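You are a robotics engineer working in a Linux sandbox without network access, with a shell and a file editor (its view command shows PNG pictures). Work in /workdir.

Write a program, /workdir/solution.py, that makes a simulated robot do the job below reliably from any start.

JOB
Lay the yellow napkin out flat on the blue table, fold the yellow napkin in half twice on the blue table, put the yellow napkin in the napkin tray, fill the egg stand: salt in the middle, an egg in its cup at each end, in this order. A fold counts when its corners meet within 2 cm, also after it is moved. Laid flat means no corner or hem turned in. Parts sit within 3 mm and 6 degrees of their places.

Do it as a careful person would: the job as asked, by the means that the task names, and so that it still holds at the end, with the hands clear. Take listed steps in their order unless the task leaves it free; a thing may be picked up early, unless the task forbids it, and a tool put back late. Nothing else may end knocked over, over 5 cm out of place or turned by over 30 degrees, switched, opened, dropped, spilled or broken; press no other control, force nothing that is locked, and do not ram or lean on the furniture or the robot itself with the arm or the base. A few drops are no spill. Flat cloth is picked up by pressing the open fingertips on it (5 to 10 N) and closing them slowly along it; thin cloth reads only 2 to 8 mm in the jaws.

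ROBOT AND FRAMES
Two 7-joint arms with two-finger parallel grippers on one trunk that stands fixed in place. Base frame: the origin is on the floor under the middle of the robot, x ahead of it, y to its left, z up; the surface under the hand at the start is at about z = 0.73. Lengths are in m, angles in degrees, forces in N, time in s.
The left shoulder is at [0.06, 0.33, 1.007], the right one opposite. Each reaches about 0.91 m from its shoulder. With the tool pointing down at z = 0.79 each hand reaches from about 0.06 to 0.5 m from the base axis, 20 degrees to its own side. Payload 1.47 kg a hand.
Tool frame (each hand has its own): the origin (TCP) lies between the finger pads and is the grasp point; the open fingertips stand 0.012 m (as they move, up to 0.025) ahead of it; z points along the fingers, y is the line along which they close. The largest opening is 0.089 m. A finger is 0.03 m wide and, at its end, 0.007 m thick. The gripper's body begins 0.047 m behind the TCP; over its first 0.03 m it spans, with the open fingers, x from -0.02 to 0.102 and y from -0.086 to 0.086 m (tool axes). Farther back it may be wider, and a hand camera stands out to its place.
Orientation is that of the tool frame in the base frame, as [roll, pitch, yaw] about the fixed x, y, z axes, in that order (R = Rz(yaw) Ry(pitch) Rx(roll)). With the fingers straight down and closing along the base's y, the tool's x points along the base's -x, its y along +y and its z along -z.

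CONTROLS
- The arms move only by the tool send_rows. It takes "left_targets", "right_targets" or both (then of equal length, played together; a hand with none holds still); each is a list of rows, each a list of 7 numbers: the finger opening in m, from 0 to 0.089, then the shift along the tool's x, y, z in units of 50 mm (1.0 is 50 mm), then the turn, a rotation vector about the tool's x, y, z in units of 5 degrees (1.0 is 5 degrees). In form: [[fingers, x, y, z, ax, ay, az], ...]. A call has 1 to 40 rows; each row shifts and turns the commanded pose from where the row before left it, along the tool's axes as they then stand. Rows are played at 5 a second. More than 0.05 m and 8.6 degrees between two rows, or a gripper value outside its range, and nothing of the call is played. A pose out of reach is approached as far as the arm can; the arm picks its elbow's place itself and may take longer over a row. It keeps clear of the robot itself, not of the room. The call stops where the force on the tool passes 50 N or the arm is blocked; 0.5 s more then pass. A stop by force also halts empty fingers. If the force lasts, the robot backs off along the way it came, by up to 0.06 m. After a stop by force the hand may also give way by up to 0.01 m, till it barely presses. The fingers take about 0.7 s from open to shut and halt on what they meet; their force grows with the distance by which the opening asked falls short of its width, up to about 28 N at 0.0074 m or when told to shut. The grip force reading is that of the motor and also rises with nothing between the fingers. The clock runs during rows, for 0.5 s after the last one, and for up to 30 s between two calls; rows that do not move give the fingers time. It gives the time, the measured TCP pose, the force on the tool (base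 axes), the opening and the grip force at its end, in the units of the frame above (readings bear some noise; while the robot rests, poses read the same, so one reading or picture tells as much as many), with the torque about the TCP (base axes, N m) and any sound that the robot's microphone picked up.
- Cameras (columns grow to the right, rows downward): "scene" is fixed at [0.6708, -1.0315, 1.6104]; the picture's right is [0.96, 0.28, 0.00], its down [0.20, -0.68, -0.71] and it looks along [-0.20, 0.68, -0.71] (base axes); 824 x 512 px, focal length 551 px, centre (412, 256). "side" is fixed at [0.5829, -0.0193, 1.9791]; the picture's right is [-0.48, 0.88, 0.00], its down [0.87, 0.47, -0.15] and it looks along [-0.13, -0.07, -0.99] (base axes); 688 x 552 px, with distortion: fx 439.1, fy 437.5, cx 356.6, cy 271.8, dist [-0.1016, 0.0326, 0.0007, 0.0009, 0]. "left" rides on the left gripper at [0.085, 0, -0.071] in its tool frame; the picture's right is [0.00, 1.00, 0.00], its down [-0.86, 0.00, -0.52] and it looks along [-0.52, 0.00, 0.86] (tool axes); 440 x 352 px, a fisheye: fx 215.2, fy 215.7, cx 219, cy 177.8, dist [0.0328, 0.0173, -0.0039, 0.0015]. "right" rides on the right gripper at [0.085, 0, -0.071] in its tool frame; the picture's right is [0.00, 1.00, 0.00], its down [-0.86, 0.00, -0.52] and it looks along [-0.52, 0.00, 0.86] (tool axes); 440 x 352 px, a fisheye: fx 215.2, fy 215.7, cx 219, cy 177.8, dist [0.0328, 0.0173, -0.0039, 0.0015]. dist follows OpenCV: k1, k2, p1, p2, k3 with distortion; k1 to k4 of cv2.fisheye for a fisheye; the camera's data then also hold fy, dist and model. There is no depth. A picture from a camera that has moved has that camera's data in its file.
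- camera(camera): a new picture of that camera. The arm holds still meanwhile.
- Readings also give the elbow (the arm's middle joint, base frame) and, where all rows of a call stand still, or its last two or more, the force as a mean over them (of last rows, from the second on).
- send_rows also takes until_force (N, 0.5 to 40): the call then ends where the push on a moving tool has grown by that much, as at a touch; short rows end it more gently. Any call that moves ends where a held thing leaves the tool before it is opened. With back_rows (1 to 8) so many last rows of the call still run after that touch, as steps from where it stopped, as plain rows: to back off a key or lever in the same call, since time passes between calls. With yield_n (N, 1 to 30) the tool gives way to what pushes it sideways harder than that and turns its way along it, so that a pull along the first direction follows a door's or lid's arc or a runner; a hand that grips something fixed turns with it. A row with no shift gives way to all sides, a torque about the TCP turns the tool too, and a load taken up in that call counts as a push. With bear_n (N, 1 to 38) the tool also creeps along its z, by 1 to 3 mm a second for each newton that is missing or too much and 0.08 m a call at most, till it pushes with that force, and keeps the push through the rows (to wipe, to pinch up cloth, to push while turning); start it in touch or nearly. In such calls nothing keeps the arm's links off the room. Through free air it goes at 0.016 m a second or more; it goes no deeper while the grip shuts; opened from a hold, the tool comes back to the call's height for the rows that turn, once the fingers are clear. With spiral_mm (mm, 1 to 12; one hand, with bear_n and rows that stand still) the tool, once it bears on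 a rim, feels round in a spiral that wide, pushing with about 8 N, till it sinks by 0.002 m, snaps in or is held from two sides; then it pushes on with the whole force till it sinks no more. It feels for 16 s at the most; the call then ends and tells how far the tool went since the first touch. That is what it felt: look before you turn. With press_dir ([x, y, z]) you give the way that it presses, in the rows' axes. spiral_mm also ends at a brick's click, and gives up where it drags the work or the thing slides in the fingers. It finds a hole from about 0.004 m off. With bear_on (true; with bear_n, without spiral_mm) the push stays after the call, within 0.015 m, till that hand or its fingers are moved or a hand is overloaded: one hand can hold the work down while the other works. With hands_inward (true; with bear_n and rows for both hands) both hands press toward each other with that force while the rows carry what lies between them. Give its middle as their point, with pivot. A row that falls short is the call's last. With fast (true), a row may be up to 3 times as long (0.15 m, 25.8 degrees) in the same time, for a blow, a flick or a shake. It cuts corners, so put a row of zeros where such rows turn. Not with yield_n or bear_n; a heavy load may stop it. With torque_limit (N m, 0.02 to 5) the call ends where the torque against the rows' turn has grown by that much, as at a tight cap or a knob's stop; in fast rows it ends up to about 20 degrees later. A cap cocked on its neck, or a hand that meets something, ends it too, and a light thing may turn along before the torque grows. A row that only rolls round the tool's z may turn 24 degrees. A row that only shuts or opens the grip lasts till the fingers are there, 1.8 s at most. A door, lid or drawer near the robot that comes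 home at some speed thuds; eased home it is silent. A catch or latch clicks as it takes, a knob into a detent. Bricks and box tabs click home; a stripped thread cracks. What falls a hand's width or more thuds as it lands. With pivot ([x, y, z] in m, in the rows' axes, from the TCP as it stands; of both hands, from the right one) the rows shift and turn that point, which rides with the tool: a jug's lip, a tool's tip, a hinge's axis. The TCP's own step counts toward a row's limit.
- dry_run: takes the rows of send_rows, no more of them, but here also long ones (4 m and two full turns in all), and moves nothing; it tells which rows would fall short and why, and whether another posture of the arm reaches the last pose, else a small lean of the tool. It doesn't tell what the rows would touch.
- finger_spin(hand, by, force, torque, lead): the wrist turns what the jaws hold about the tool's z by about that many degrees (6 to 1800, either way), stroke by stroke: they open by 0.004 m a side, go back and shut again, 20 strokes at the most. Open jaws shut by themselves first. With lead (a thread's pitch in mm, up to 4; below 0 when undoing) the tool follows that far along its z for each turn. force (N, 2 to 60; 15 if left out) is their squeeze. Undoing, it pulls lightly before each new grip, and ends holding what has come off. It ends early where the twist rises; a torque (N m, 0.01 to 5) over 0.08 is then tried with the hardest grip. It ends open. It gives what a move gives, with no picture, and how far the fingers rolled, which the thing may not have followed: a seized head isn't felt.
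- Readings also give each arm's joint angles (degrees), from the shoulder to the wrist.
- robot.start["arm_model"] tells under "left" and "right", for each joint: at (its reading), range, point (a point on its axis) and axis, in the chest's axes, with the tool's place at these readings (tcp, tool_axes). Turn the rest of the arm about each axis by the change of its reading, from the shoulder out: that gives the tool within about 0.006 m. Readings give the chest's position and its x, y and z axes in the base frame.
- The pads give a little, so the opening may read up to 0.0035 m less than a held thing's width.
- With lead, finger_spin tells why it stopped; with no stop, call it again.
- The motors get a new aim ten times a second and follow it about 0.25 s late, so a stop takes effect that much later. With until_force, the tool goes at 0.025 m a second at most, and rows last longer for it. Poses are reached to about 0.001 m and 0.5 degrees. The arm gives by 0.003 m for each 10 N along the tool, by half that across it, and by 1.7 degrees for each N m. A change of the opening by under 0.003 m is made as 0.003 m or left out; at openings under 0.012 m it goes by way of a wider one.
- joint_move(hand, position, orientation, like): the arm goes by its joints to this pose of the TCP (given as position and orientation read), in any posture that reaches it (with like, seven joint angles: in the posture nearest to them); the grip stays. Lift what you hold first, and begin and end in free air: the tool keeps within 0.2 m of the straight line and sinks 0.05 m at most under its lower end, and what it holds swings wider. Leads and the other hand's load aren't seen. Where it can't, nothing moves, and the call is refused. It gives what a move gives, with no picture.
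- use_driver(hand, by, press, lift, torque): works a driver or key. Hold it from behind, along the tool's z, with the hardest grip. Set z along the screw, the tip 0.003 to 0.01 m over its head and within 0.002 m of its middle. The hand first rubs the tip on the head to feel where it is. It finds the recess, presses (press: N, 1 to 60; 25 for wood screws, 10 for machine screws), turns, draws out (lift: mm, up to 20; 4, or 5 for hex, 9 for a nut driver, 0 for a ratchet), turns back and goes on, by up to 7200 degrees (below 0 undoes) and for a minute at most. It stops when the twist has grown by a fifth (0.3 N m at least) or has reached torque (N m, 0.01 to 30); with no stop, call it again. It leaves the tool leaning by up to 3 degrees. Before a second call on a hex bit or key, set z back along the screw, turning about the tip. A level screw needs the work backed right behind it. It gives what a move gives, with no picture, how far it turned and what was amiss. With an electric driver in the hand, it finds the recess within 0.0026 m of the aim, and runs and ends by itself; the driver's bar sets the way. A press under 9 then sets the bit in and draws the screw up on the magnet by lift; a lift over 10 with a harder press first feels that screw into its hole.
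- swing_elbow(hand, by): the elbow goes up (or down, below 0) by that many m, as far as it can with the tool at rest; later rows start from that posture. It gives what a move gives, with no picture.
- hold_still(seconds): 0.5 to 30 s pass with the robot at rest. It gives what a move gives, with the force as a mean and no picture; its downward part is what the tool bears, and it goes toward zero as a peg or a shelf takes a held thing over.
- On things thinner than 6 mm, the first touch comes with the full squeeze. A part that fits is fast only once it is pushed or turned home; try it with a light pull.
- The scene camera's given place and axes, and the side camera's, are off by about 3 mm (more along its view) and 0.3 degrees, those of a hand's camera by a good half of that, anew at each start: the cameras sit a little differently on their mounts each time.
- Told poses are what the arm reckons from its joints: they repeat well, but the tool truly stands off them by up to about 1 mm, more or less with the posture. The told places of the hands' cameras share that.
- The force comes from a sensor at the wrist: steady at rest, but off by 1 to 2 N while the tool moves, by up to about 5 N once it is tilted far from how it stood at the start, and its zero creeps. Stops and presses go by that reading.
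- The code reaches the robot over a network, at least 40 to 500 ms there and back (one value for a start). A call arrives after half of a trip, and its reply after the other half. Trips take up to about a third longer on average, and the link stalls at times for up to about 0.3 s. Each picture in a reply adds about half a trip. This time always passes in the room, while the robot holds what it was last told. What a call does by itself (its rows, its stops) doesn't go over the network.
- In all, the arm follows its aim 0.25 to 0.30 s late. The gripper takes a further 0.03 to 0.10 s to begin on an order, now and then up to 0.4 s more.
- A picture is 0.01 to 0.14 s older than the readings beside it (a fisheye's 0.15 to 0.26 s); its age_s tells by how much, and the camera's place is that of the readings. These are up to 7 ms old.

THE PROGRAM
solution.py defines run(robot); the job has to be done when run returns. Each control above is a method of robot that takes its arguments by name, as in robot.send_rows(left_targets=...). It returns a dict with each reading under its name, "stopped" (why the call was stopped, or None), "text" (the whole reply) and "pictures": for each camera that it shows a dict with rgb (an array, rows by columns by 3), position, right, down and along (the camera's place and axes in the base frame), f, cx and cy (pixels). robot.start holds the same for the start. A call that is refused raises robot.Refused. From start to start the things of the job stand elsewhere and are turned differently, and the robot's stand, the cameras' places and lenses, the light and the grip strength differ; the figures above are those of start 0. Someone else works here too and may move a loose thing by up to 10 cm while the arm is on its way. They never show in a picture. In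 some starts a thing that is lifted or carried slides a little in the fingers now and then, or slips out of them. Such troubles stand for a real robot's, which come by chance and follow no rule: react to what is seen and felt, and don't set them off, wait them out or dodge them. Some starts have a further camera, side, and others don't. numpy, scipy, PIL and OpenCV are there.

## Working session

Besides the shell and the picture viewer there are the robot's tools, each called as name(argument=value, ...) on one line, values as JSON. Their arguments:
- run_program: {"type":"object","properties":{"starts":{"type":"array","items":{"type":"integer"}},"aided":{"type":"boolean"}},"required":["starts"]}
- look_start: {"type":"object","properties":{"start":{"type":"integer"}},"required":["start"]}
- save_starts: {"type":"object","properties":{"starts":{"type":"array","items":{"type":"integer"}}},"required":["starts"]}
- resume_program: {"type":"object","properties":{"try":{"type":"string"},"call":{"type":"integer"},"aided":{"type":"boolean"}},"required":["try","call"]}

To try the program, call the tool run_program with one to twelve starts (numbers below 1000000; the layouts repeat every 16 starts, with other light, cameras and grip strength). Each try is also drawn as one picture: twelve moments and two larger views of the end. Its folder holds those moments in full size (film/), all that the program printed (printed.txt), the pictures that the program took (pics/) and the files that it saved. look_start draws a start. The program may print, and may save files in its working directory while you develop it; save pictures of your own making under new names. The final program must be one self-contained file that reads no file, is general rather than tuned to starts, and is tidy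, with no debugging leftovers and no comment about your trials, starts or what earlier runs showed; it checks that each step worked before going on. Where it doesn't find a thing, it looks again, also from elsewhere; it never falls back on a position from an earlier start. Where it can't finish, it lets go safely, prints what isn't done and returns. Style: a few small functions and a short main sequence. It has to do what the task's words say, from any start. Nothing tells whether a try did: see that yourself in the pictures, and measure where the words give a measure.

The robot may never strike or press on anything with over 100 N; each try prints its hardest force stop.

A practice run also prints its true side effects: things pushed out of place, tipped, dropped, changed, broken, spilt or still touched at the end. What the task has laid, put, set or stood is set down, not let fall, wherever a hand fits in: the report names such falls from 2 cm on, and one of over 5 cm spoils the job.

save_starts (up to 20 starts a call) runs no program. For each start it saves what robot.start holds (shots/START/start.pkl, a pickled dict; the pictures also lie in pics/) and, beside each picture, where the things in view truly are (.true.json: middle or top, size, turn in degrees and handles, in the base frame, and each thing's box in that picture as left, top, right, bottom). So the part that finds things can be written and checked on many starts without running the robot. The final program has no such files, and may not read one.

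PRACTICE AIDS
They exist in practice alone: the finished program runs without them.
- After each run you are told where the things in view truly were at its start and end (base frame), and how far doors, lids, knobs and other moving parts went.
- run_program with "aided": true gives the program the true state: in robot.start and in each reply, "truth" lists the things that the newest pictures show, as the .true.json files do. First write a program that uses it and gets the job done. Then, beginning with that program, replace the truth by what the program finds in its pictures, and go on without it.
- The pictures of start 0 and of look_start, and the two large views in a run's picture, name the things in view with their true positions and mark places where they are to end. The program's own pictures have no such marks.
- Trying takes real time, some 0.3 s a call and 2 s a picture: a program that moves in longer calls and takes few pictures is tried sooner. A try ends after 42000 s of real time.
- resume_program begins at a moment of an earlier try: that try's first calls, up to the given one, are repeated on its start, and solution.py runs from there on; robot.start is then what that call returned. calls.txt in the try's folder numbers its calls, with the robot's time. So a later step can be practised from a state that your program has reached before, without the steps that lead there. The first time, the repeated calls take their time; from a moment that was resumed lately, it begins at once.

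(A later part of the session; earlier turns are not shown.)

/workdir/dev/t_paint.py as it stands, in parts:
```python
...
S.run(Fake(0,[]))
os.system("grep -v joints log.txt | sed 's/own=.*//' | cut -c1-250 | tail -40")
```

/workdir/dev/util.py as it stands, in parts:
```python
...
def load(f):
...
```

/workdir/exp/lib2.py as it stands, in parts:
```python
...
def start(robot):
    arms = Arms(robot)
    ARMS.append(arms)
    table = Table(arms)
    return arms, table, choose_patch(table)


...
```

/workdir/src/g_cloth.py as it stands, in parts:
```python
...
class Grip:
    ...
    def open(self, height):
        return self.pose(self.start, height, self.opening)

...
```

View /workdir/v/m.jpg

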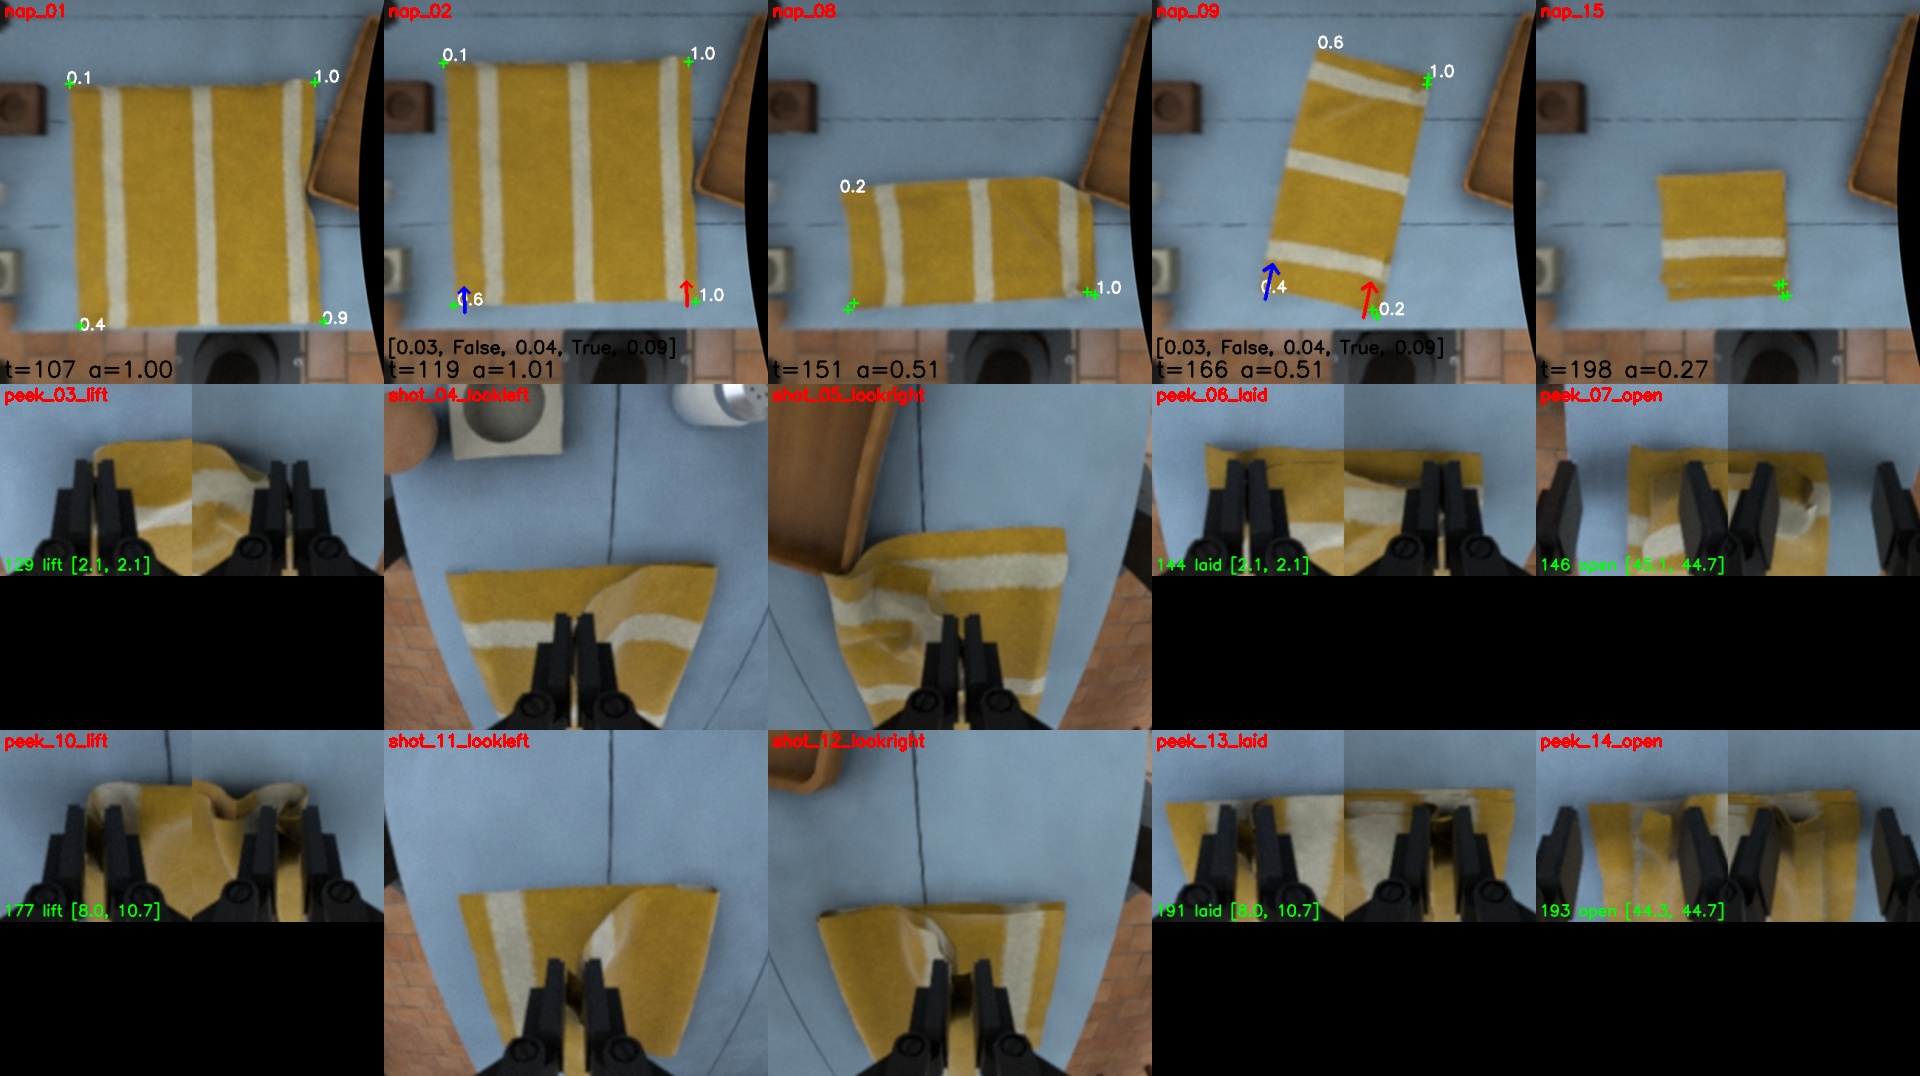

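```bash
cd /workdir
ls runs/036_start12/pics | tail -50 | tr '\n' ' '; cat exp/e32.py | head -50; grep -c . runs/032_start0/log.txt; cut -c1-200 runs/032_start0/log.txt | grep -v CANNOT | head -40
```

```text
121_right.json 121_right.png 123_scene.json 123_scene.png 125_right.json 125_right.png 126_scene.json 126_scene.png 134_scene.json 134_scene.png 136_right.json 136_right.png 137_scene.json 137_scene.png 139_scene.json 139_scene.png 146_left.json 146_left.png 147_right.json 147_right.png 149_scene.json 149_scene.png 151_scene.json 151_scene.png 153_left.json 153_left.png 154_right.json 154_right.png 155_left.json 155_left.png 156_right.json 156_right.png 157_scene.json 157_scene.png 159_left.json 159_left.png 160_right.json 160_right.png 161_scene.json 161_scene.png 163_left.json 163_left.png 164_right.json 164_right.png 166_scene.json 166_scene.png 168_right.json 168_right.png 169_scene.json 169_scene.png 

def run(robot):
    arms = Arms(robot)
    ARMS.append(arms)

    def poses(x, yc, z, span, tilt, opening=0.0):
        out = {}
        for h in HANDS:
            axes = turn((0, 1, 0), -tilt) @ down(270 * SIDE[h])
            out[h] = (np.array([x, yc + SIDE[h] * span / 2, TABLE + z]) - TIPS * axes[:, 2], axes, opening)
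        return out
    arms.travel({h: ((0.4, 0.25 * SIDE[h] - 0.1, 1.05), down(270 * SIDE[h]), OPEN) for h in HANDS})
    arms.unwind()
    for front, yc in [(.27, -.187), (.27, -.045), (.32, -.18), (.32, -.06), (.37, -.184), (.37, -.034), (.42, -.11)]:
        for span in (0.29, 0.125):
            arms.travel(poses(0.42, yc, 0.25, span, 0))
            for tilt in (25, 45):
                legs = [poses(front - 0.03, yc, 0.12, span, tilt, 0.07), poses(front - 0.02, yc, -0.005, span, tilt, 0.07), poses(front, yc, 0, span, tilt),
                        poses(front + 0.13, yc, 0.12, span, 0), poses(front + 0.27, yc, 0.005, span, -25)]
                rows, _ = arms.rows(legs, 0.09, 22)
                text = robot.dry_run(**{h + '_targets': r[:40] for h, r in rows.items()})['text']
                with open('log.txt', 'a') as f:
                    f.write(f"{front} {yc} {span} {tilt} n={len(rows['left'])} {text}\n")
50
0.27 -0.187 0.29 25 n=12 right hand would fall short: row 3, 4, 5, 6, 7 (row 3: joint 2, 4 at its end (1 is at the shoulder); short by 0.044 m and 5.0 degrees; another posture of the arm reaches the l
0.27 -0.187 0.29 45 n=12 left hand would fall short: row 5, 7, 8, 9, 10, 11, 12 (row 5: the arm would meet the robot's body; short by 0.005 m and 0.0 degrees; another posture of the arm reaches the la
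right hand would fall short: row 2, 3, 4, 5, 6, 7, 8 (row 2: joint 2, 4 at its end (1 is at the shoulder); short by 0.009 m and 2.0 degrees; another posture of the arm reaches the last pose)
0.27 -0.187 0.125 25 n=12 left hand would fall short: row 12 (row 12: the arm is stretched; short by 0.027 m and 4.0 degrees; no clear posture reaches the last pose from here; it does with the tool tu
right hand would fall short: row 3, 4, 5, 6, 7 (row 3: joint 2, 4 at its end (1 is at the shoulder); short by 0.024 m and 3.0 degrees; another posture of the arm reaches the last pose)
0.27 -0.187 0.125 45 n=12 left hand would fall short: row 3, 4, 5, 6, 7, 12 (row 3: the arm would meet the robot's body; short by 0.019 m and 4.0 degrees; no clear posture reaches the last pose from h
right hand would fall short: row 3, 4, 5, 6, 7, 8 (row 3: joint 4 at its end (1 is at the shoulder); short by 0.077 m and 14.0 degrees; another posture of the arm reaches the last pose)
0.27 -0.045 0.29 25 n=12 left hand would fall short: row 5, 6 (row 5: the arm would meet the robot's body; short by 0.06 m and 0.0 degrees; another posture of the arm reaches the last pose)
right hand would fall short: row 3, 4, 5, 6, 7 (row 3: joint 4, 7 at its end (1 is at the shoulder); short by 0.008 m and 1.0 degrees; another posture of the arm reaches the last pose)
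0.27 -0.045 0.29 45 n=12 left hand would fall short: row 3, 4, 5, 6, 7 (row 3: the arm would meet the robot's body; short by 0.03 m and 6.0 degrees; another posture of the arm reaches the last pose)
right hand would fall short: row 3, 4, 5, 6, 7 (row 3: joint 4, 7 at its end (1 is at the shoulder); short by 0.059 m and 10.0 degrees; another posture of the arm reaches the last pose)
0.27 -0.045 0.125 25 n=12 right hand would fall short: row 5, 6 (row 5: the arm would meet the robot's body; short by 0.06 m and 0.0 degrees; another posture of the arm reaches the last pose)
0.27 -0.045 0.125 45 n=12 right hand would fall short: row 3, 4, 5, 6, 7 (row 3: the arm would meet the robot's body; short by 0.029 m and 5.0 degrees; another posture of the arm reaches the last pose
0.32 -0.18 0.29 25 n=12 left hand would fall short: row 12 (row 12: the arm is stretched; short by 0.019 m and 2.0 degrees; no clear posture reaches the last pose from here; it does with the tool turn
right hand would fall short: row 3, 4, 5, 6, 7 (row 3: joint 4 at its end (1 is at the shoulder); short by 0.019 m and 2.0 degrees; another posture of the arm reaches the last pose)
0.32 -0.18 0.29 45 n=12 left hand would fall short: row 5, 6, 7, 12 (row 5: the arm would meet the robot's body; short by 0.044 m and 0.0 degrees; no clear posture reaches the last pose from here; it 
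right hand would fall short: row 3, 4, 5, 6, 7 (row 3: joint 4 at its end (1 is at the shoulder); short by 0.065 m and 15.0 degrees; another posture of the arm reaches the last pose)
0.32 -0.18 0.125 25 n=12 left hand would fall short: row 12 (row 12: the arm is stretched; short by 0.06 m and 8.0 degrees; no clear posture reaches the last pose from here; it does with the tool turn
right hand would fall short: row 4, 5, 6 (row 4: joint 2, 4 at its end (1 is at the shoulder); short by 0.061 m and 0.0 degrees; another posture of the arm reaches the last pose)
0.32 -0.18 0.125 45 n=12 left hand would fall short: row 3, 4, 5, 6, 12 (row 3: the arm would meet the robot's body; short by 0.008 m and 2.0 degrees; no clear posture reaches the last pose from here;
right hand would fall short: row 3, 4, 5, 6, 7 (row 3: joint 4 at its end (1 is at the shoulder); short by 0.064 m and 15.0 degrees; another posture of the arm reaches the last pose)
0.32 -0.06 0.29 25 n=12 right hand would fall short: row 4, 5, 6 (row 4: the arm would meet the robot's body; short by 0.039 m and 0.0 degrees; another posture of the arm reaches the last pose)
0.32 -0.06 0.29 45 n=12 left hand would fall short: row 3, 4, 5, 6, 7 (row 3: the arm would meet the robot's body; short by 0.03 m and 7.0 degrees; another posture of the arm reaches the last pose)
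right hand would fall short: row 3, 4, 5, 6, 7 (row 3: joint 4, 7 at its end (1 is at the shoulder); short by 0.041 m and 10.0 degrees; another posture of the arm reaches the last pose)
0.32 -0.06 0.125 25 n=12 left hand would fall short: row 12 (row 12: the arm is stretched; short by 0.004 m and 1.0 degrees; no clear posture reaches the last pose from here; it does with the tool tur
right hand would fall short: row 5, 6 (row 5: the arm would meet the robot's body; short by 0.051 m and 0.0 degrees; another posture of the arm reaches the last pose)
0.32 -0.06 0.125 45 n=12 left hand would fall short: row 7, 8, 9, 10, 11, 12 (row 7: the arm would meet the robot's body; short by 0.022 m and 5.0 degrees; no clear posture reaches the last pose from 
right hand would fall short: row 3, 4, 5, 6, 7 (row 3: the arm would meet the robot's body; short by 0.021 m and 5.0 degrees; another posture of the arm reaches the last pose)
0.37 -0.184 0.29 25 n=11 left hand would fall short: row 11 (row 11: the arm is stretched; short by 0.058 m and 7.0 degrees; no clear posture reaches the last pose from here; it does with the tool tur
0.37 -0.184 0.29 45 n=12 left hand would fall short: row 5, 12 (row 5: the arm would meet the robot's body; short by 0.042 m and 0.0 degrees; no clear posture reaches the last pose from here; it does 
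right hand would fall short: row 3, 4, 5, 6, 7 (row 3: joint 4 at its end (1 is at the shoulder); short by 0.055 m and 15.0 degrees; another posture of the arm reaches the last pose)
0.37 -0.184 0.125 25 n=11 left hand would fall short: row 10, 11 (row 10: the arm is stretched; short by 0.036 m and 5.0 degrees; no clear posture reaches the last pose from here)
0.37 -0.184 0.125 45 n=12 left hand would fall short: row 4, 5, 6, 11, 12 (row 4: the arm would meet the robot's body; short by 0.04 m and 0.0 degrees; no clear posture reaches the last pose from here
right hand would fall short: row 3, 4, 5, 6 (row 3: joint 4 at its end (1 is at the shoulder); short by 0.03 m and 8.0 degrees; another posture of the arm reaches the last pose)
0.37 -0.034 0.29 25 n=11 left hand would fall short: row 11 (row 11: the arm is stretched; short by 0.008 m and 1.0 degrees; no clear posture reaches the last pose from here; it does with the tool tur
right hand would fall short: row 4, 5 (row 4: the arm would meet the robot's body; short by 0.042 m and 0.0 degrees; another posture of the arm reaches the last pose)
0.37 -0.034 0.29 45 n=12 left hand would fall short: row 3, 4, 5, 6, 7, 12 (row 3: the arm would meet the robot's body; short by 0.009 m and 2.0 degrees; no clear posture reaches the last pose from he
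right hand would fall short: row 3, 4, 5, 6, 7 (row 3: joint 4, 7 at its end (1 is at the shoulder); short by 0.011 m and 3.0 degrees; another posture of the arm reaches the last pose)
0.37 -0.034 0.125 25 n=11 left hand would fall short: row 11 (row 11: the arm is stretched; short by 0.031 m and 4.0 degrees; no clear posture reaches the last pose from here; it does with the tool tu
right hand would fall short: row 11 (row 11: the arm is stretched; short by 0.012 m and 1.0 degrees; no clear posture reaches the last pose from here; it does with the tool turned by [0.0, -15.0, 0.0]
```

```bash
cd /workdir; ls runs/036_start12/pics | grep -E 'left|right' | grep png | tr '\n' ' '; python3 - <<'EOF'
import cv2,numpy as np,glob
fs=sorted(glob.glob('runs/036_start12/pics/*_left.png')+glob.glob('runs/036_start12/pics/*_right.png'))
sel=[f for f in fs if int(f.split('/')[-1][:3]) in (118,119,121,159,160,163,164,115,116,117,120,122)]
print(sel)
ims=[]
for f in sel:
    im=cv2.imread(f)[150:260,140:300]
    im=cv2.resize(im,None,fx=4,fy=4,interpolation=cv2.INTER_CUBIC)
    im=np.clip(im.astype(float)*1.35,0,255).astype(np.uint8)
    cv2.putText(im,f.split('/')[-1],(5,20),0,.7,(0,0,255),2); ims.append(im)
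while len(ims)%3: ims.append(np.zeros_like(ims[0]))
cv2.imwrite('v/z.jpg',np.vstack([np.hstack(ims[i:i+3]) for i in range(0,len(ims),3)]))
EOF
```

```text
077_right.png 079_right.png 092_right.png 094_left.png 103_left.png 104_right.png 110_left.png 111_right.png 112_left.png 113_right.png 116_left.png 117_right.png 120_left.png 121_right.png 125_right.png 136_right.png 146_left.png 147_right.png 153_left.png 154_right.png 155_left.png 156_right.png 159_left.png 160_right.png 163_left.png 164_right.png 168_right.png ['runs/036_start12/pics/116_left.png', 'runs/036_start12/pics/117_right.png', 'runs/036_start12/pics/120_left.png', 'runs/036_start12/pics/121_right.png', 'runs/036_start12/pics/159_left.png', 'runs/036_start12/pics/160_right.png', 'runs/036_start12/pics/163_left.png', 'runs/036_start12/pics/164_right.png']
```

View /workdir/v/z.jpg

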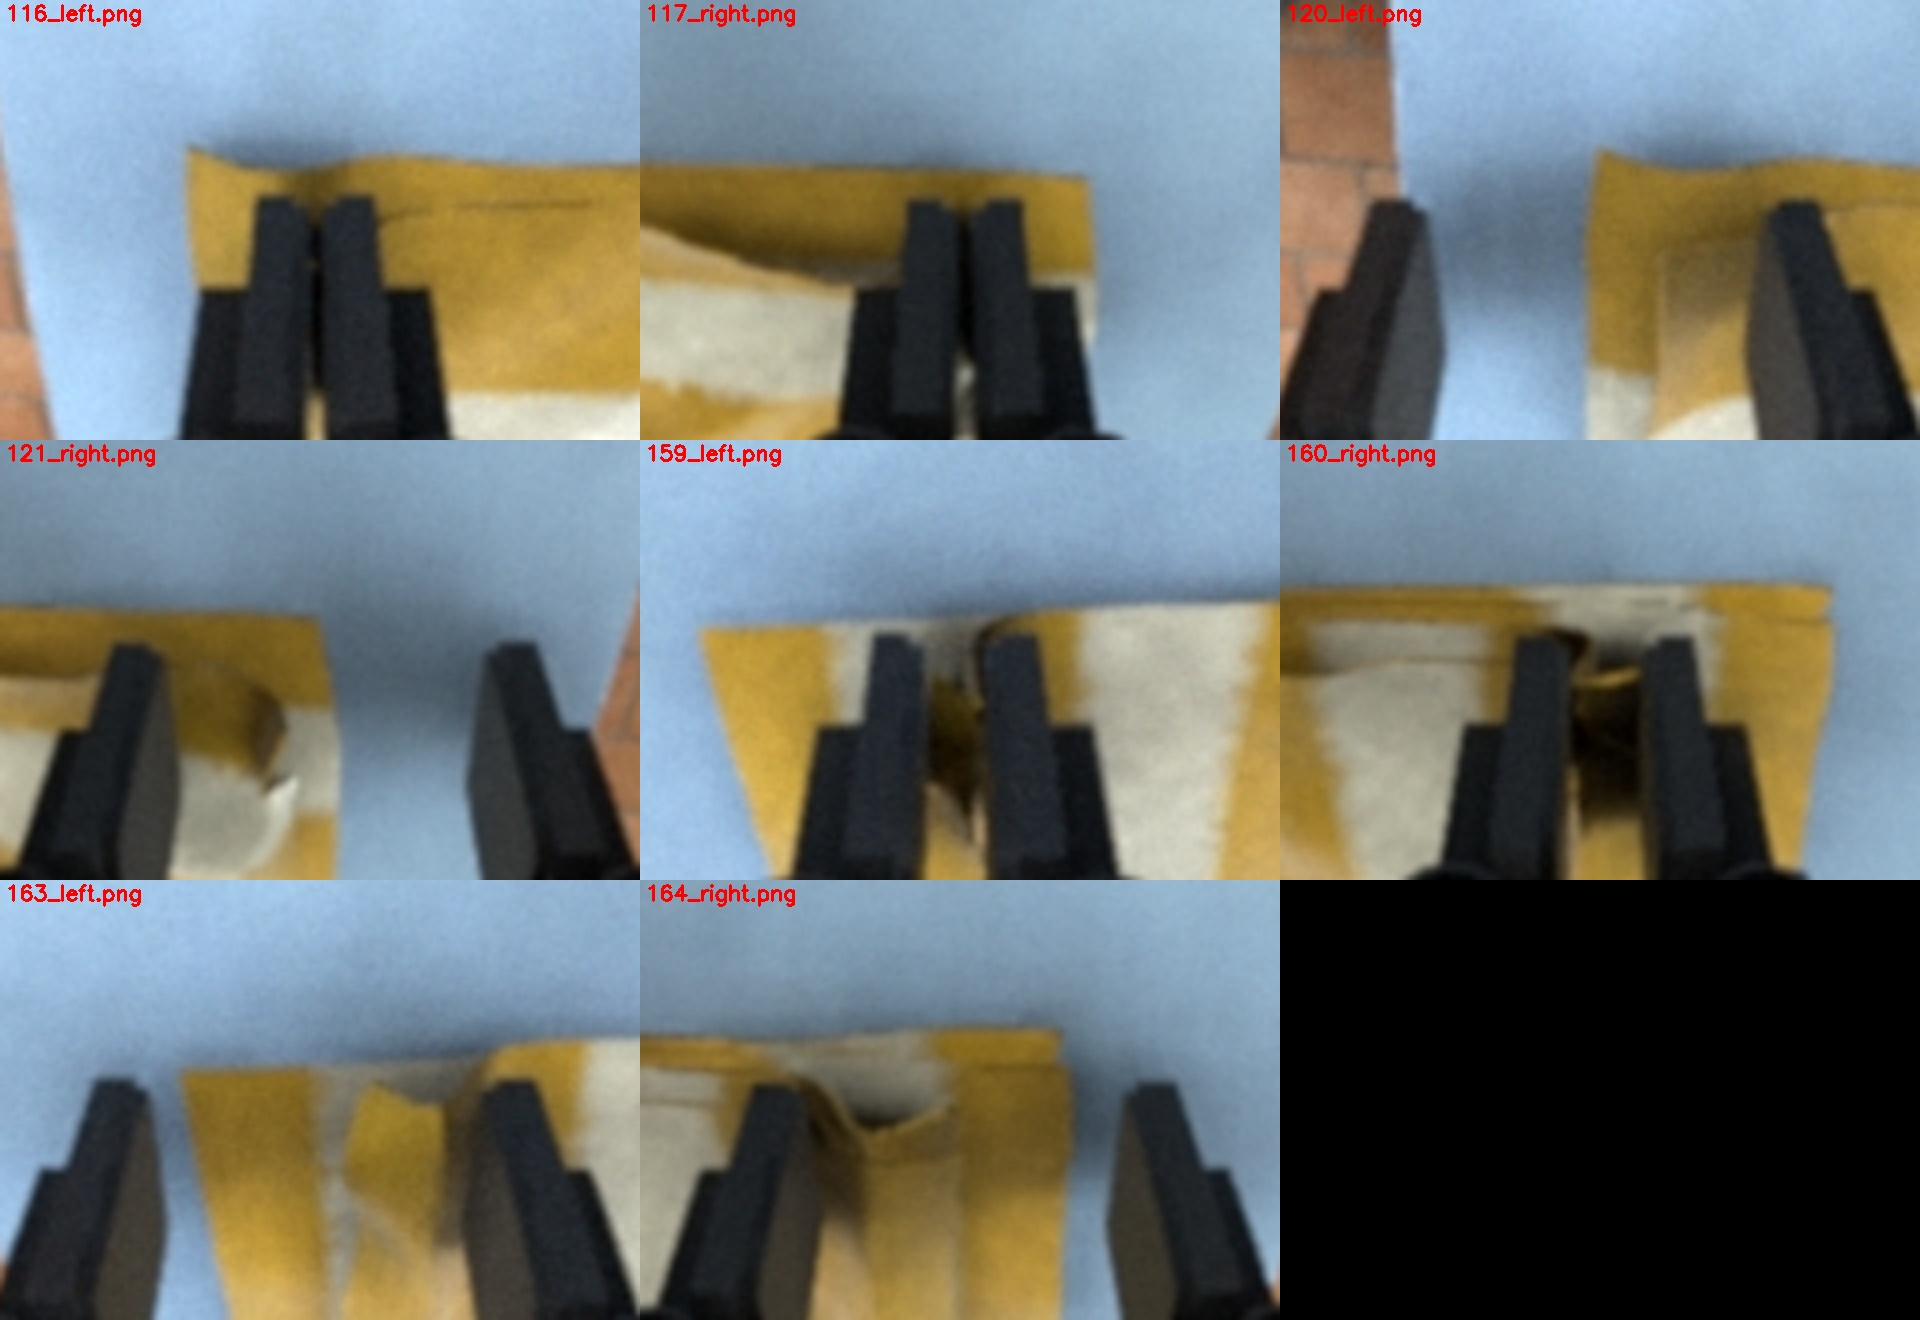

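```bash
cd /workdir; for s in 35 36 42; do echo == $s; grep -c CANNOT runs/031_start$s/log.txt; grep -vE '^(right|left) hand|CANNOT|quad|seen|still|rim' runs/031_start$s/log.txt | sed 's/own=.*//' | cut -c1-230 | tail -14; grep CANNOT runs/031_start$s/log.txt | tail -2 | cut -c1-260; done
```

```text
== 35
171
r
r
r
ri
right h
  66.4 BAR -0.199  0 0.000 [0.0] flip [0.0]
  93.8 pinch True [('r', [0.548, -0.286], 0, [0.0, 0.0])] [0.004] [0.0025]
 103.0 TRUTH laid apart 199 
 108.1 SHORT {'left': [0.0, 0.0, 0.0], 'right': [0.273, 0.027, -0.2]} ['right hand out of reach, approached as far as the arm can: row 1 (row 1: joint 7 at its end (1 is at the shoulder); short by 0.013 m and 11.0 degrees)']
 115.8 UNWOUND right [-135.0, -80.0, 90.0, 60.0, 88.0, 83.0, 175.0] [45.0, 76.0, -84.0, 60.0, 81.0, 80.0, 175.0]
 115.8 view 7 0.078 [0.06, 0.089, 0.126, 0.12] [0.0, 0.0, 2.0, 2.0] 
 115.8 joints [50, -19, -14, 120, -5, 78, 128] [45, 76, -84, 60, 81, 80, 175]
righ
 115.8     bar, whole = choose_bar(arms, table, patch, outline, avoid, chance)                  ~~~~~~~~~~^^^^^^^^^^^^^^^^^^^^^^^^^^^^^^^^^^^^^^^^^^^^   File "solution.py", line 1207, in choose_bar     raise Failed('there is no ro
 115.8 CANNOT left hand would fall short: row 3, 4, 5, 6, 7, 8, 9, 10, 11, 12, 13, 14, 15, 16, 17, 18, 19, 20, 21, 22 (row 3: the arm would meet the other arm; short by 0.026 m and 5.0 degrees; no clear posture rea
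 115.8 CANNOT left hand would fall short: row 16, 17, 18, 19, 20, 21, 22, 23, 24, 25, 26, 27 (row 16: the arm would meet the other arm; short by 0.027 m and 2.0 degrees; no clear posture reaches the last pose from 
== 36
0
 173.0 STOP stopped in row 4 (right hand): the force on the tool changed by as much as was asked
 173.0 stretched 0.297 [0.3, -1.6, 0.0] [-0.3, 1.6, -0.6] [0.002, 0.002] 
 177.6 TRUTH laid apart 448 
 188.7 UNWOUND left [122.0, 56.0, -130.0, 123.0, 40.0, 98.0, 73.0] [4.0, -27.0, 16.0, 126.0, 7.0, 80.0, 107.0]
 188.7 view 19 1.050 [0.339, 0.329, 0.34, 0.342] [7.0, 3.0, 0.0, 4.0] 
 188.7 joints [4, -27, 16, 126, 7, 80, 107] [66, 42, -80, 70, 42, 99, 87]
 193.3 lens right [0.5065, 0.9377, 0.0]
 196.4 view 20 1.051 [0.339, 0.328, 0.341, 0.344] [7.0, 4.0, 1.0, 3.0] 
 196.4 joints [4, -26, 16, 126, 7, 80, 107] [69, 40, -81, 73, 40, 97, 87]
 196.4 SLIDE -2.173 [0.0157, 0.0065]
 206.0 TRUTH slid apart 468 
 208.3 view 21 1.044 [0.332, 0.341, 0.334, 0.339] [6.0, 2.0, 2.0, 3.0] 
 208.3 joints [5, -27, 14, 126, 6, 80, 107] [66, 41, -79, 70, 41, 98, 87]
 208.3     twice(lambda: fold(arms, table, outline, patch.away, (INSET, INSET), np.array([0.5, 0.5])))                   ~~~~^^^^^^^^^^^^^^^^^^^^^^^^^^^^^^^^^^^^^^^^^^^^^^^^^^^^^^^^^^^^^^^^^^^^^^^^   File "solution.py", line 1313,
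== 42
5104
  73.2 SHORT {'left': [-0.053, 0.02, 0.092], 'right': [-0.189, 0.074, 0.136]} ['left hand out of reach, approached as far as the arm can: row 1 (row 1: joint 4 at its end (1 is at the shoulder); short by 0.028 m and 3.0 degrees)']
  73.2 TRUTH laid apart 363 
  76.1 SHORT {'left': [-0.056, 0.021, 0.081], 'right': [-0.178, 0.063, 0.12]} ['left hand out of reach, approached as far as the arm can: row 1 (row 1: joint 4 at its end (1 is at the shoulder); short by 0.006 m and 3.0 degrees)']
  83.2 SHORT {'left': [-0.028, -0.007, -0.07], 'right': [-0.008, 0.002, -0.104]} ['left hand out of reach, approached as far as the arm can: row 25 (row 25: joint 4 at its end (1 is at the shoulder); short by 0.004 m and 3.0 degre
  84.8 SHORT {'left': [0.339, -0.251, -0.252], 'right': [0.18, -0.081, -0.284]} ['left hand out of reach, approached as far as the arm can: row 1 (row 1: joint 4 at its end (1 is at the shoulder); short by 0.048 m and 20.0 degrees
  84.8 view 9 0.560 [0.999, 0.669, 0.509, 1.05] [757.0, 9.0, 431.0, 39.0] 
  84.8 joints [37, 94, 28, -3, -27, 63, -77] [6, 50, -4, 71, 4, 57, 92]
  84.8 BAR -0.201  0 0.000 [0.0] flip [0.9]
1007.7 SHORT {'left': [0.335, -0.248, -0.192]} ['left hand out of reach, approached as far as the arm can: row 3 (row 3: joint 4 at its end (1 is at the shoulder); short by 0.041 m and 17.0 degrees)']
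1017.4 pinch True [('r', [0.49, -0.217], -251, [0.0, 0.0])] [0.0] [0.0]
1024.8 SHORT {'left': [0.334, -0.247, -0.19], 'right': [-0.075, -0.011, -0.185]} ['left hand out of reach, approached as far as the arm can: row 1 (row 1: joint 4 at its end (1 is at the shoulder); short by 0.044 m and 19.0 degree
1024.8 view 11 0.617 [0.363, 0.492, 0.2, 0.18] [16.0, 175.0, 43.0, 13.0] 
1024.8 joints [37, 89, 27, -4, -26, 70, -73] [14, -2, 0, 132, 0, 50, 87]
1024.8     bar, whole = choose_bar(arms, table, patch, outline, avoid, chance)                  ~~~~~~~~~~^^^^^^^^^^^^^^^^^^^^^^^^^^^^^^^^^^^^^^^^^^^^   File "solution.py", line 1207, in choose_bar     raise Failed('there is no ro
1024.8 CANNOT left hand would fall short: row 1, 2, 3, 4, 5, 6, 7, 8, 9, 10, 11, 12, 13, 14, 15, 16, 17, 18, 19, 20, 21 (row 1: joint 4 at its end (1 is at the shoulder); short by 0.021 m and 9.0 degrees; another p
1024.8 CANNOT right hand would fall short: row 6, 7, 10, 11, 12, 13, 14, 15, 16, 17, 18, 19, 20, 21, 23 (row 6: the arm would meet the other arm; short by 0.035 m and 0.0 degrees; no clear posture reaches the last 
```

```bash
cd /workdir; grep -h PATCH runs/031_start*/log.txt runs/014_start*/log.txt | cut -c1-150; grep -hE 'SHORT|STOP' runs/031_start*/log.txt | cut -c1-260 | head -30; python3 - <<'EOF'
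import pickle,numpy as np
s=pickle.load(open('shots/0/start.pkl','rb'))
for h in ('left','right'):
    m=s['arm_model'][h]
    print(h, [ (j['range']) for j in m['joints']] if 'joints' in m else m)
EOF
```

```text
   4.6 PATCH [0.457, -0.187] 0 front 0.272 tray [0.4324, -0.5358] 6.076
   3.8 PATCH [0.553, -0.14] 0 front 0.368 tray [0.5608, -0.501] 14.526
   4.2 PATCH [0.505, -0.072] 0 front 0.320 tray [0.6047, -0.3892] -0.785
   3.9 PATCH [0.503, -0.182] 0 front 0.318 tray [0.6069, -0.5163] 85.675
   3.8 PATCH [0.599, -0.1078] 0 front 0.414 tray [0.7141, -0.4243] 14.283
   3.4 PATCH [0.495, -0.045] -12 front 0.270 tray [0.4508, -0.3684] 62.622
   3.9 PATCH [0.583, -0.099] -8 front 0.368 tray [0.5609, -0.4082] 77.257
   3.8 PATCH [0.555, -0.122] 0 front 0.370 tray [0.6793, -0.4791] 63.140
   3.2 PATCH [0.501, -0.062] 0 front 0.316 tray [0.5737, -0.3674] 0.853
   4.0 PATCH [0.553, -0.184] 0 front 0.368 tray [0.6321, -0.5084] 85.409
   3.9 PATCH [0.551, -0.034] 0 front 0.366 tray [0.6472, -0.3975] 24.200
   4.1 PATCH [0.553, -0.113] 0 front 0.368 tray [0.6556, -0.4743] 56.012
  36.5 STOP stopped in row 6 (left hand): the force on the tool changed by as much as was asked
  67.5 STOP stopped in row 6 (left hand): the force on the tool changed by as much as was asked
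 101.7 STOP stopped in row 11 (right hand): the force on the tool changed by as much as was asked
 143.2 STOP stopped in row 4 (left hand): the force on the tool changed by as much as was asked
 186.4 STOP stopped in row 5 (right hand): the force on the tool changed by as much as was asked
  30.0 STOP stopped in row 5 (left hand): the force on the tool changed by as much as was asked
  59.6 SHORT {'left': [-0.008, 0.001, -0.017], 'right': [-0.002, 0.001, -0.007]} ['left hand out of reach, approached as far as the arm can: row 3 (row 3: the arm is stretched; short by 0.01 m and 0.0 degrees)']
  65.9 STOP stopped in row 3 (left hand): the force on the tool changed by as much as was asked
  90.1 STOP stopped in row 3 (left hand): the force on the tool passed its limit at 52 N (the readings are from after the stop) (hand on the other arm)
  95.7 STOP stopped in row 2 (right hand): the force on the tool changed by as much as was asked (hand on the other arm)
 124.9 STOP stopped in row 6 (right hand): the force on the tool changed by as much as was asked
 143.1 SHORT {'left': [-0.002, 0.022, 0.012], 'right': [-0.001, -0.0, 0.0]} ['left hand out of reach, approached as far as the arm can: row 13 (row 13: the arm would meet the other arm; short by 0.025 m and 5.0 degrees)']
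 144.9 SHORT {'left': [0.0, 0.001, -0.037], 'right': [-0.0, -0.0, -0.027]} ['left hand out of reach, approached as far as the arm can: row 3 (row 3: the arm would meet the other arm; short by 0.01 m and 0.0 degrees)']
 163.8 SHORT {'left': [0.09, -0.214, -0.188], 'right': [0.366, 0.053, -0.186]} ['left hand out of reach, approached as far as the arm can: row 3 (row 3: the arm would meet the other arm; short by 0.003 m and 0.0 degrees)']
 181.5 STOP stopped in row 39 (left hand): the force on the tool changed by as much as was asked
 211.4 STOP stopped in row 4 (left hand): the force on the tool changed by as much as was asked
  34.6 STOP stopped in row 12 (left hand): the force on the tool changed by as much as was asked
  63.0 STOP stopped in row 6 (left hand): the force on the tool changed by as much as was asked
 101.5 STOP stopped in row 17 (right hand): the force on the tool changed by as much as was asked
 135.3 STOP stopped in row 4 (left hand): the force on the tool changed by as much as was asked
 169.4 SHORT {'left': [0.202, 0.061, -0.084], 'right': [0.157, 0.061, -0.077]} ['left hand out of reach, approached as far as the arm can: row 8 (row 8: the arm would meet the other arm; short by 0.026 m and 1.0 degrees)']
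 170.8 STOP stopped in row 3 (right hand): the force on the tool changed by as much as was asked (hand on the other arm)
 206.9 STOP stopped in row 5 (left hand): the force on the tool changed by as much as was asked
  29.9 STOP stopped in row 12 (left hand): the force on the tool changed by as much as was asked
  56.3 STOP stopped in row 5 (left hand): the force on the tool changed by as much as was asked
  65.4 SHORT {'left': [0.074, -0.039, -0.0], 'right': [0.017, -0.197, -0.017]} ['right hand out of reach, approached as far as the arm can: row 3 (row 3: joint 7 at its end (1 is at the shoulder); short by 0.004 m and 4.0 degrees)']
 108.1 SHORT {'left': [0.0, 0.0, 0.0], 'right': [0.273, 0.027, -0.2]} ['right hand out of reach, approached as far as the arm can: row 1 (row 1: joint 7 at its end (1 is at the shoulder); short by 0.013 m and 11.0 degrees)']
  29.8 STOP stopped in row 12 (left hand): the force on the tool changed by as much as was asked
  53.6 STOP stopped in row 3 (left hand): the force on the tool changed by as much as was asked
  87.1 STOP stopped in row 9 (right hand): the force on the tool changed by as much as was asked
left {'at': [32.68, -8.58, 7.55, 109.67, 1.13, 78.89, -140.11], 'range': [[-175.0, 175.0], [-116.0, 118.0], [-175.0, 175.0], [-3.0, 181.0], [-175.0, 175.0], [-95.0, 178.0], [-175.0, 175.0]], 'point': [[0.06, 0.33, 0.0], [0.06, 0.33, 0.0], [0.0232, 0.3536, 0.2897], [0.0628, 0.32, 0.2975], [0.331, 0.0936, 0.3072], [0.331, 0.0936, 0.3072], [0.3892, 0.0449, 0.2101]], 'axis': [[0.0, 0.0, -1.0], [0.5399, 0.8417, 0.0], [0.1256, -0.0805, -0.9888], [0.6446, 0.7643, 0.0196], [-0.7524, 0.6296, 0.1936], [0.6418, 0.7669, 0.0002], [0.0006, -0.0008, 1.0]], 'slides': [False, False, False, False, False, False, False], 'tcp': [0.3892, 0.045, 0.0603], 'tool_axes':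 [[-1.0, 0.0006, 0.0006], [0.0006, 1.0, 0.0008], [-0.0006, 0.0008, -1.0]]}
right {'at': [58.19, -42.79, -32.82, 127.27, -21.63, 90.51, -147.43], 'range': [[-175.0, 175.0], [-116.0, 118.0], [-175.0, 175.0], [-3.0, 181.0], [-175.0, 175.0], [-95.0, 178.0], [-175.0, 175.0]], 'point': [[0.06, -0.33, 0.0], [0.06, -0.33, 0.0], [-0.0449, -0.4991, 0.215], [-0.0037, -0.4866, 0.245], [0.2995, -0.3263, 0.3204], [0.2995, -0.3263, 0.3204], [0.3636, -0.2853, 0.2235]], 'axis': [[0.0, 0.0, 1.0], [-0.8498, 0.5271, 0.0], [-0.3581, -0.5773, 0.7339], [-0.5045, 0.781, 0.3682], [0.8421, 0.5393, 0.0099], [-0.5393, 0.8421, -0.0005], [0.0011, 0.0001, -1.0]], 'slides': [False, False, False, False, False, False, False], 'tcp': [0.3638, -0.2853, 0.0737], 'tool_axes': [[-1.0, -0.0012, -0.0011], [-0.0012, 1.0, 0.0001], [0.0011, 0.0001, -1.0]]}
```

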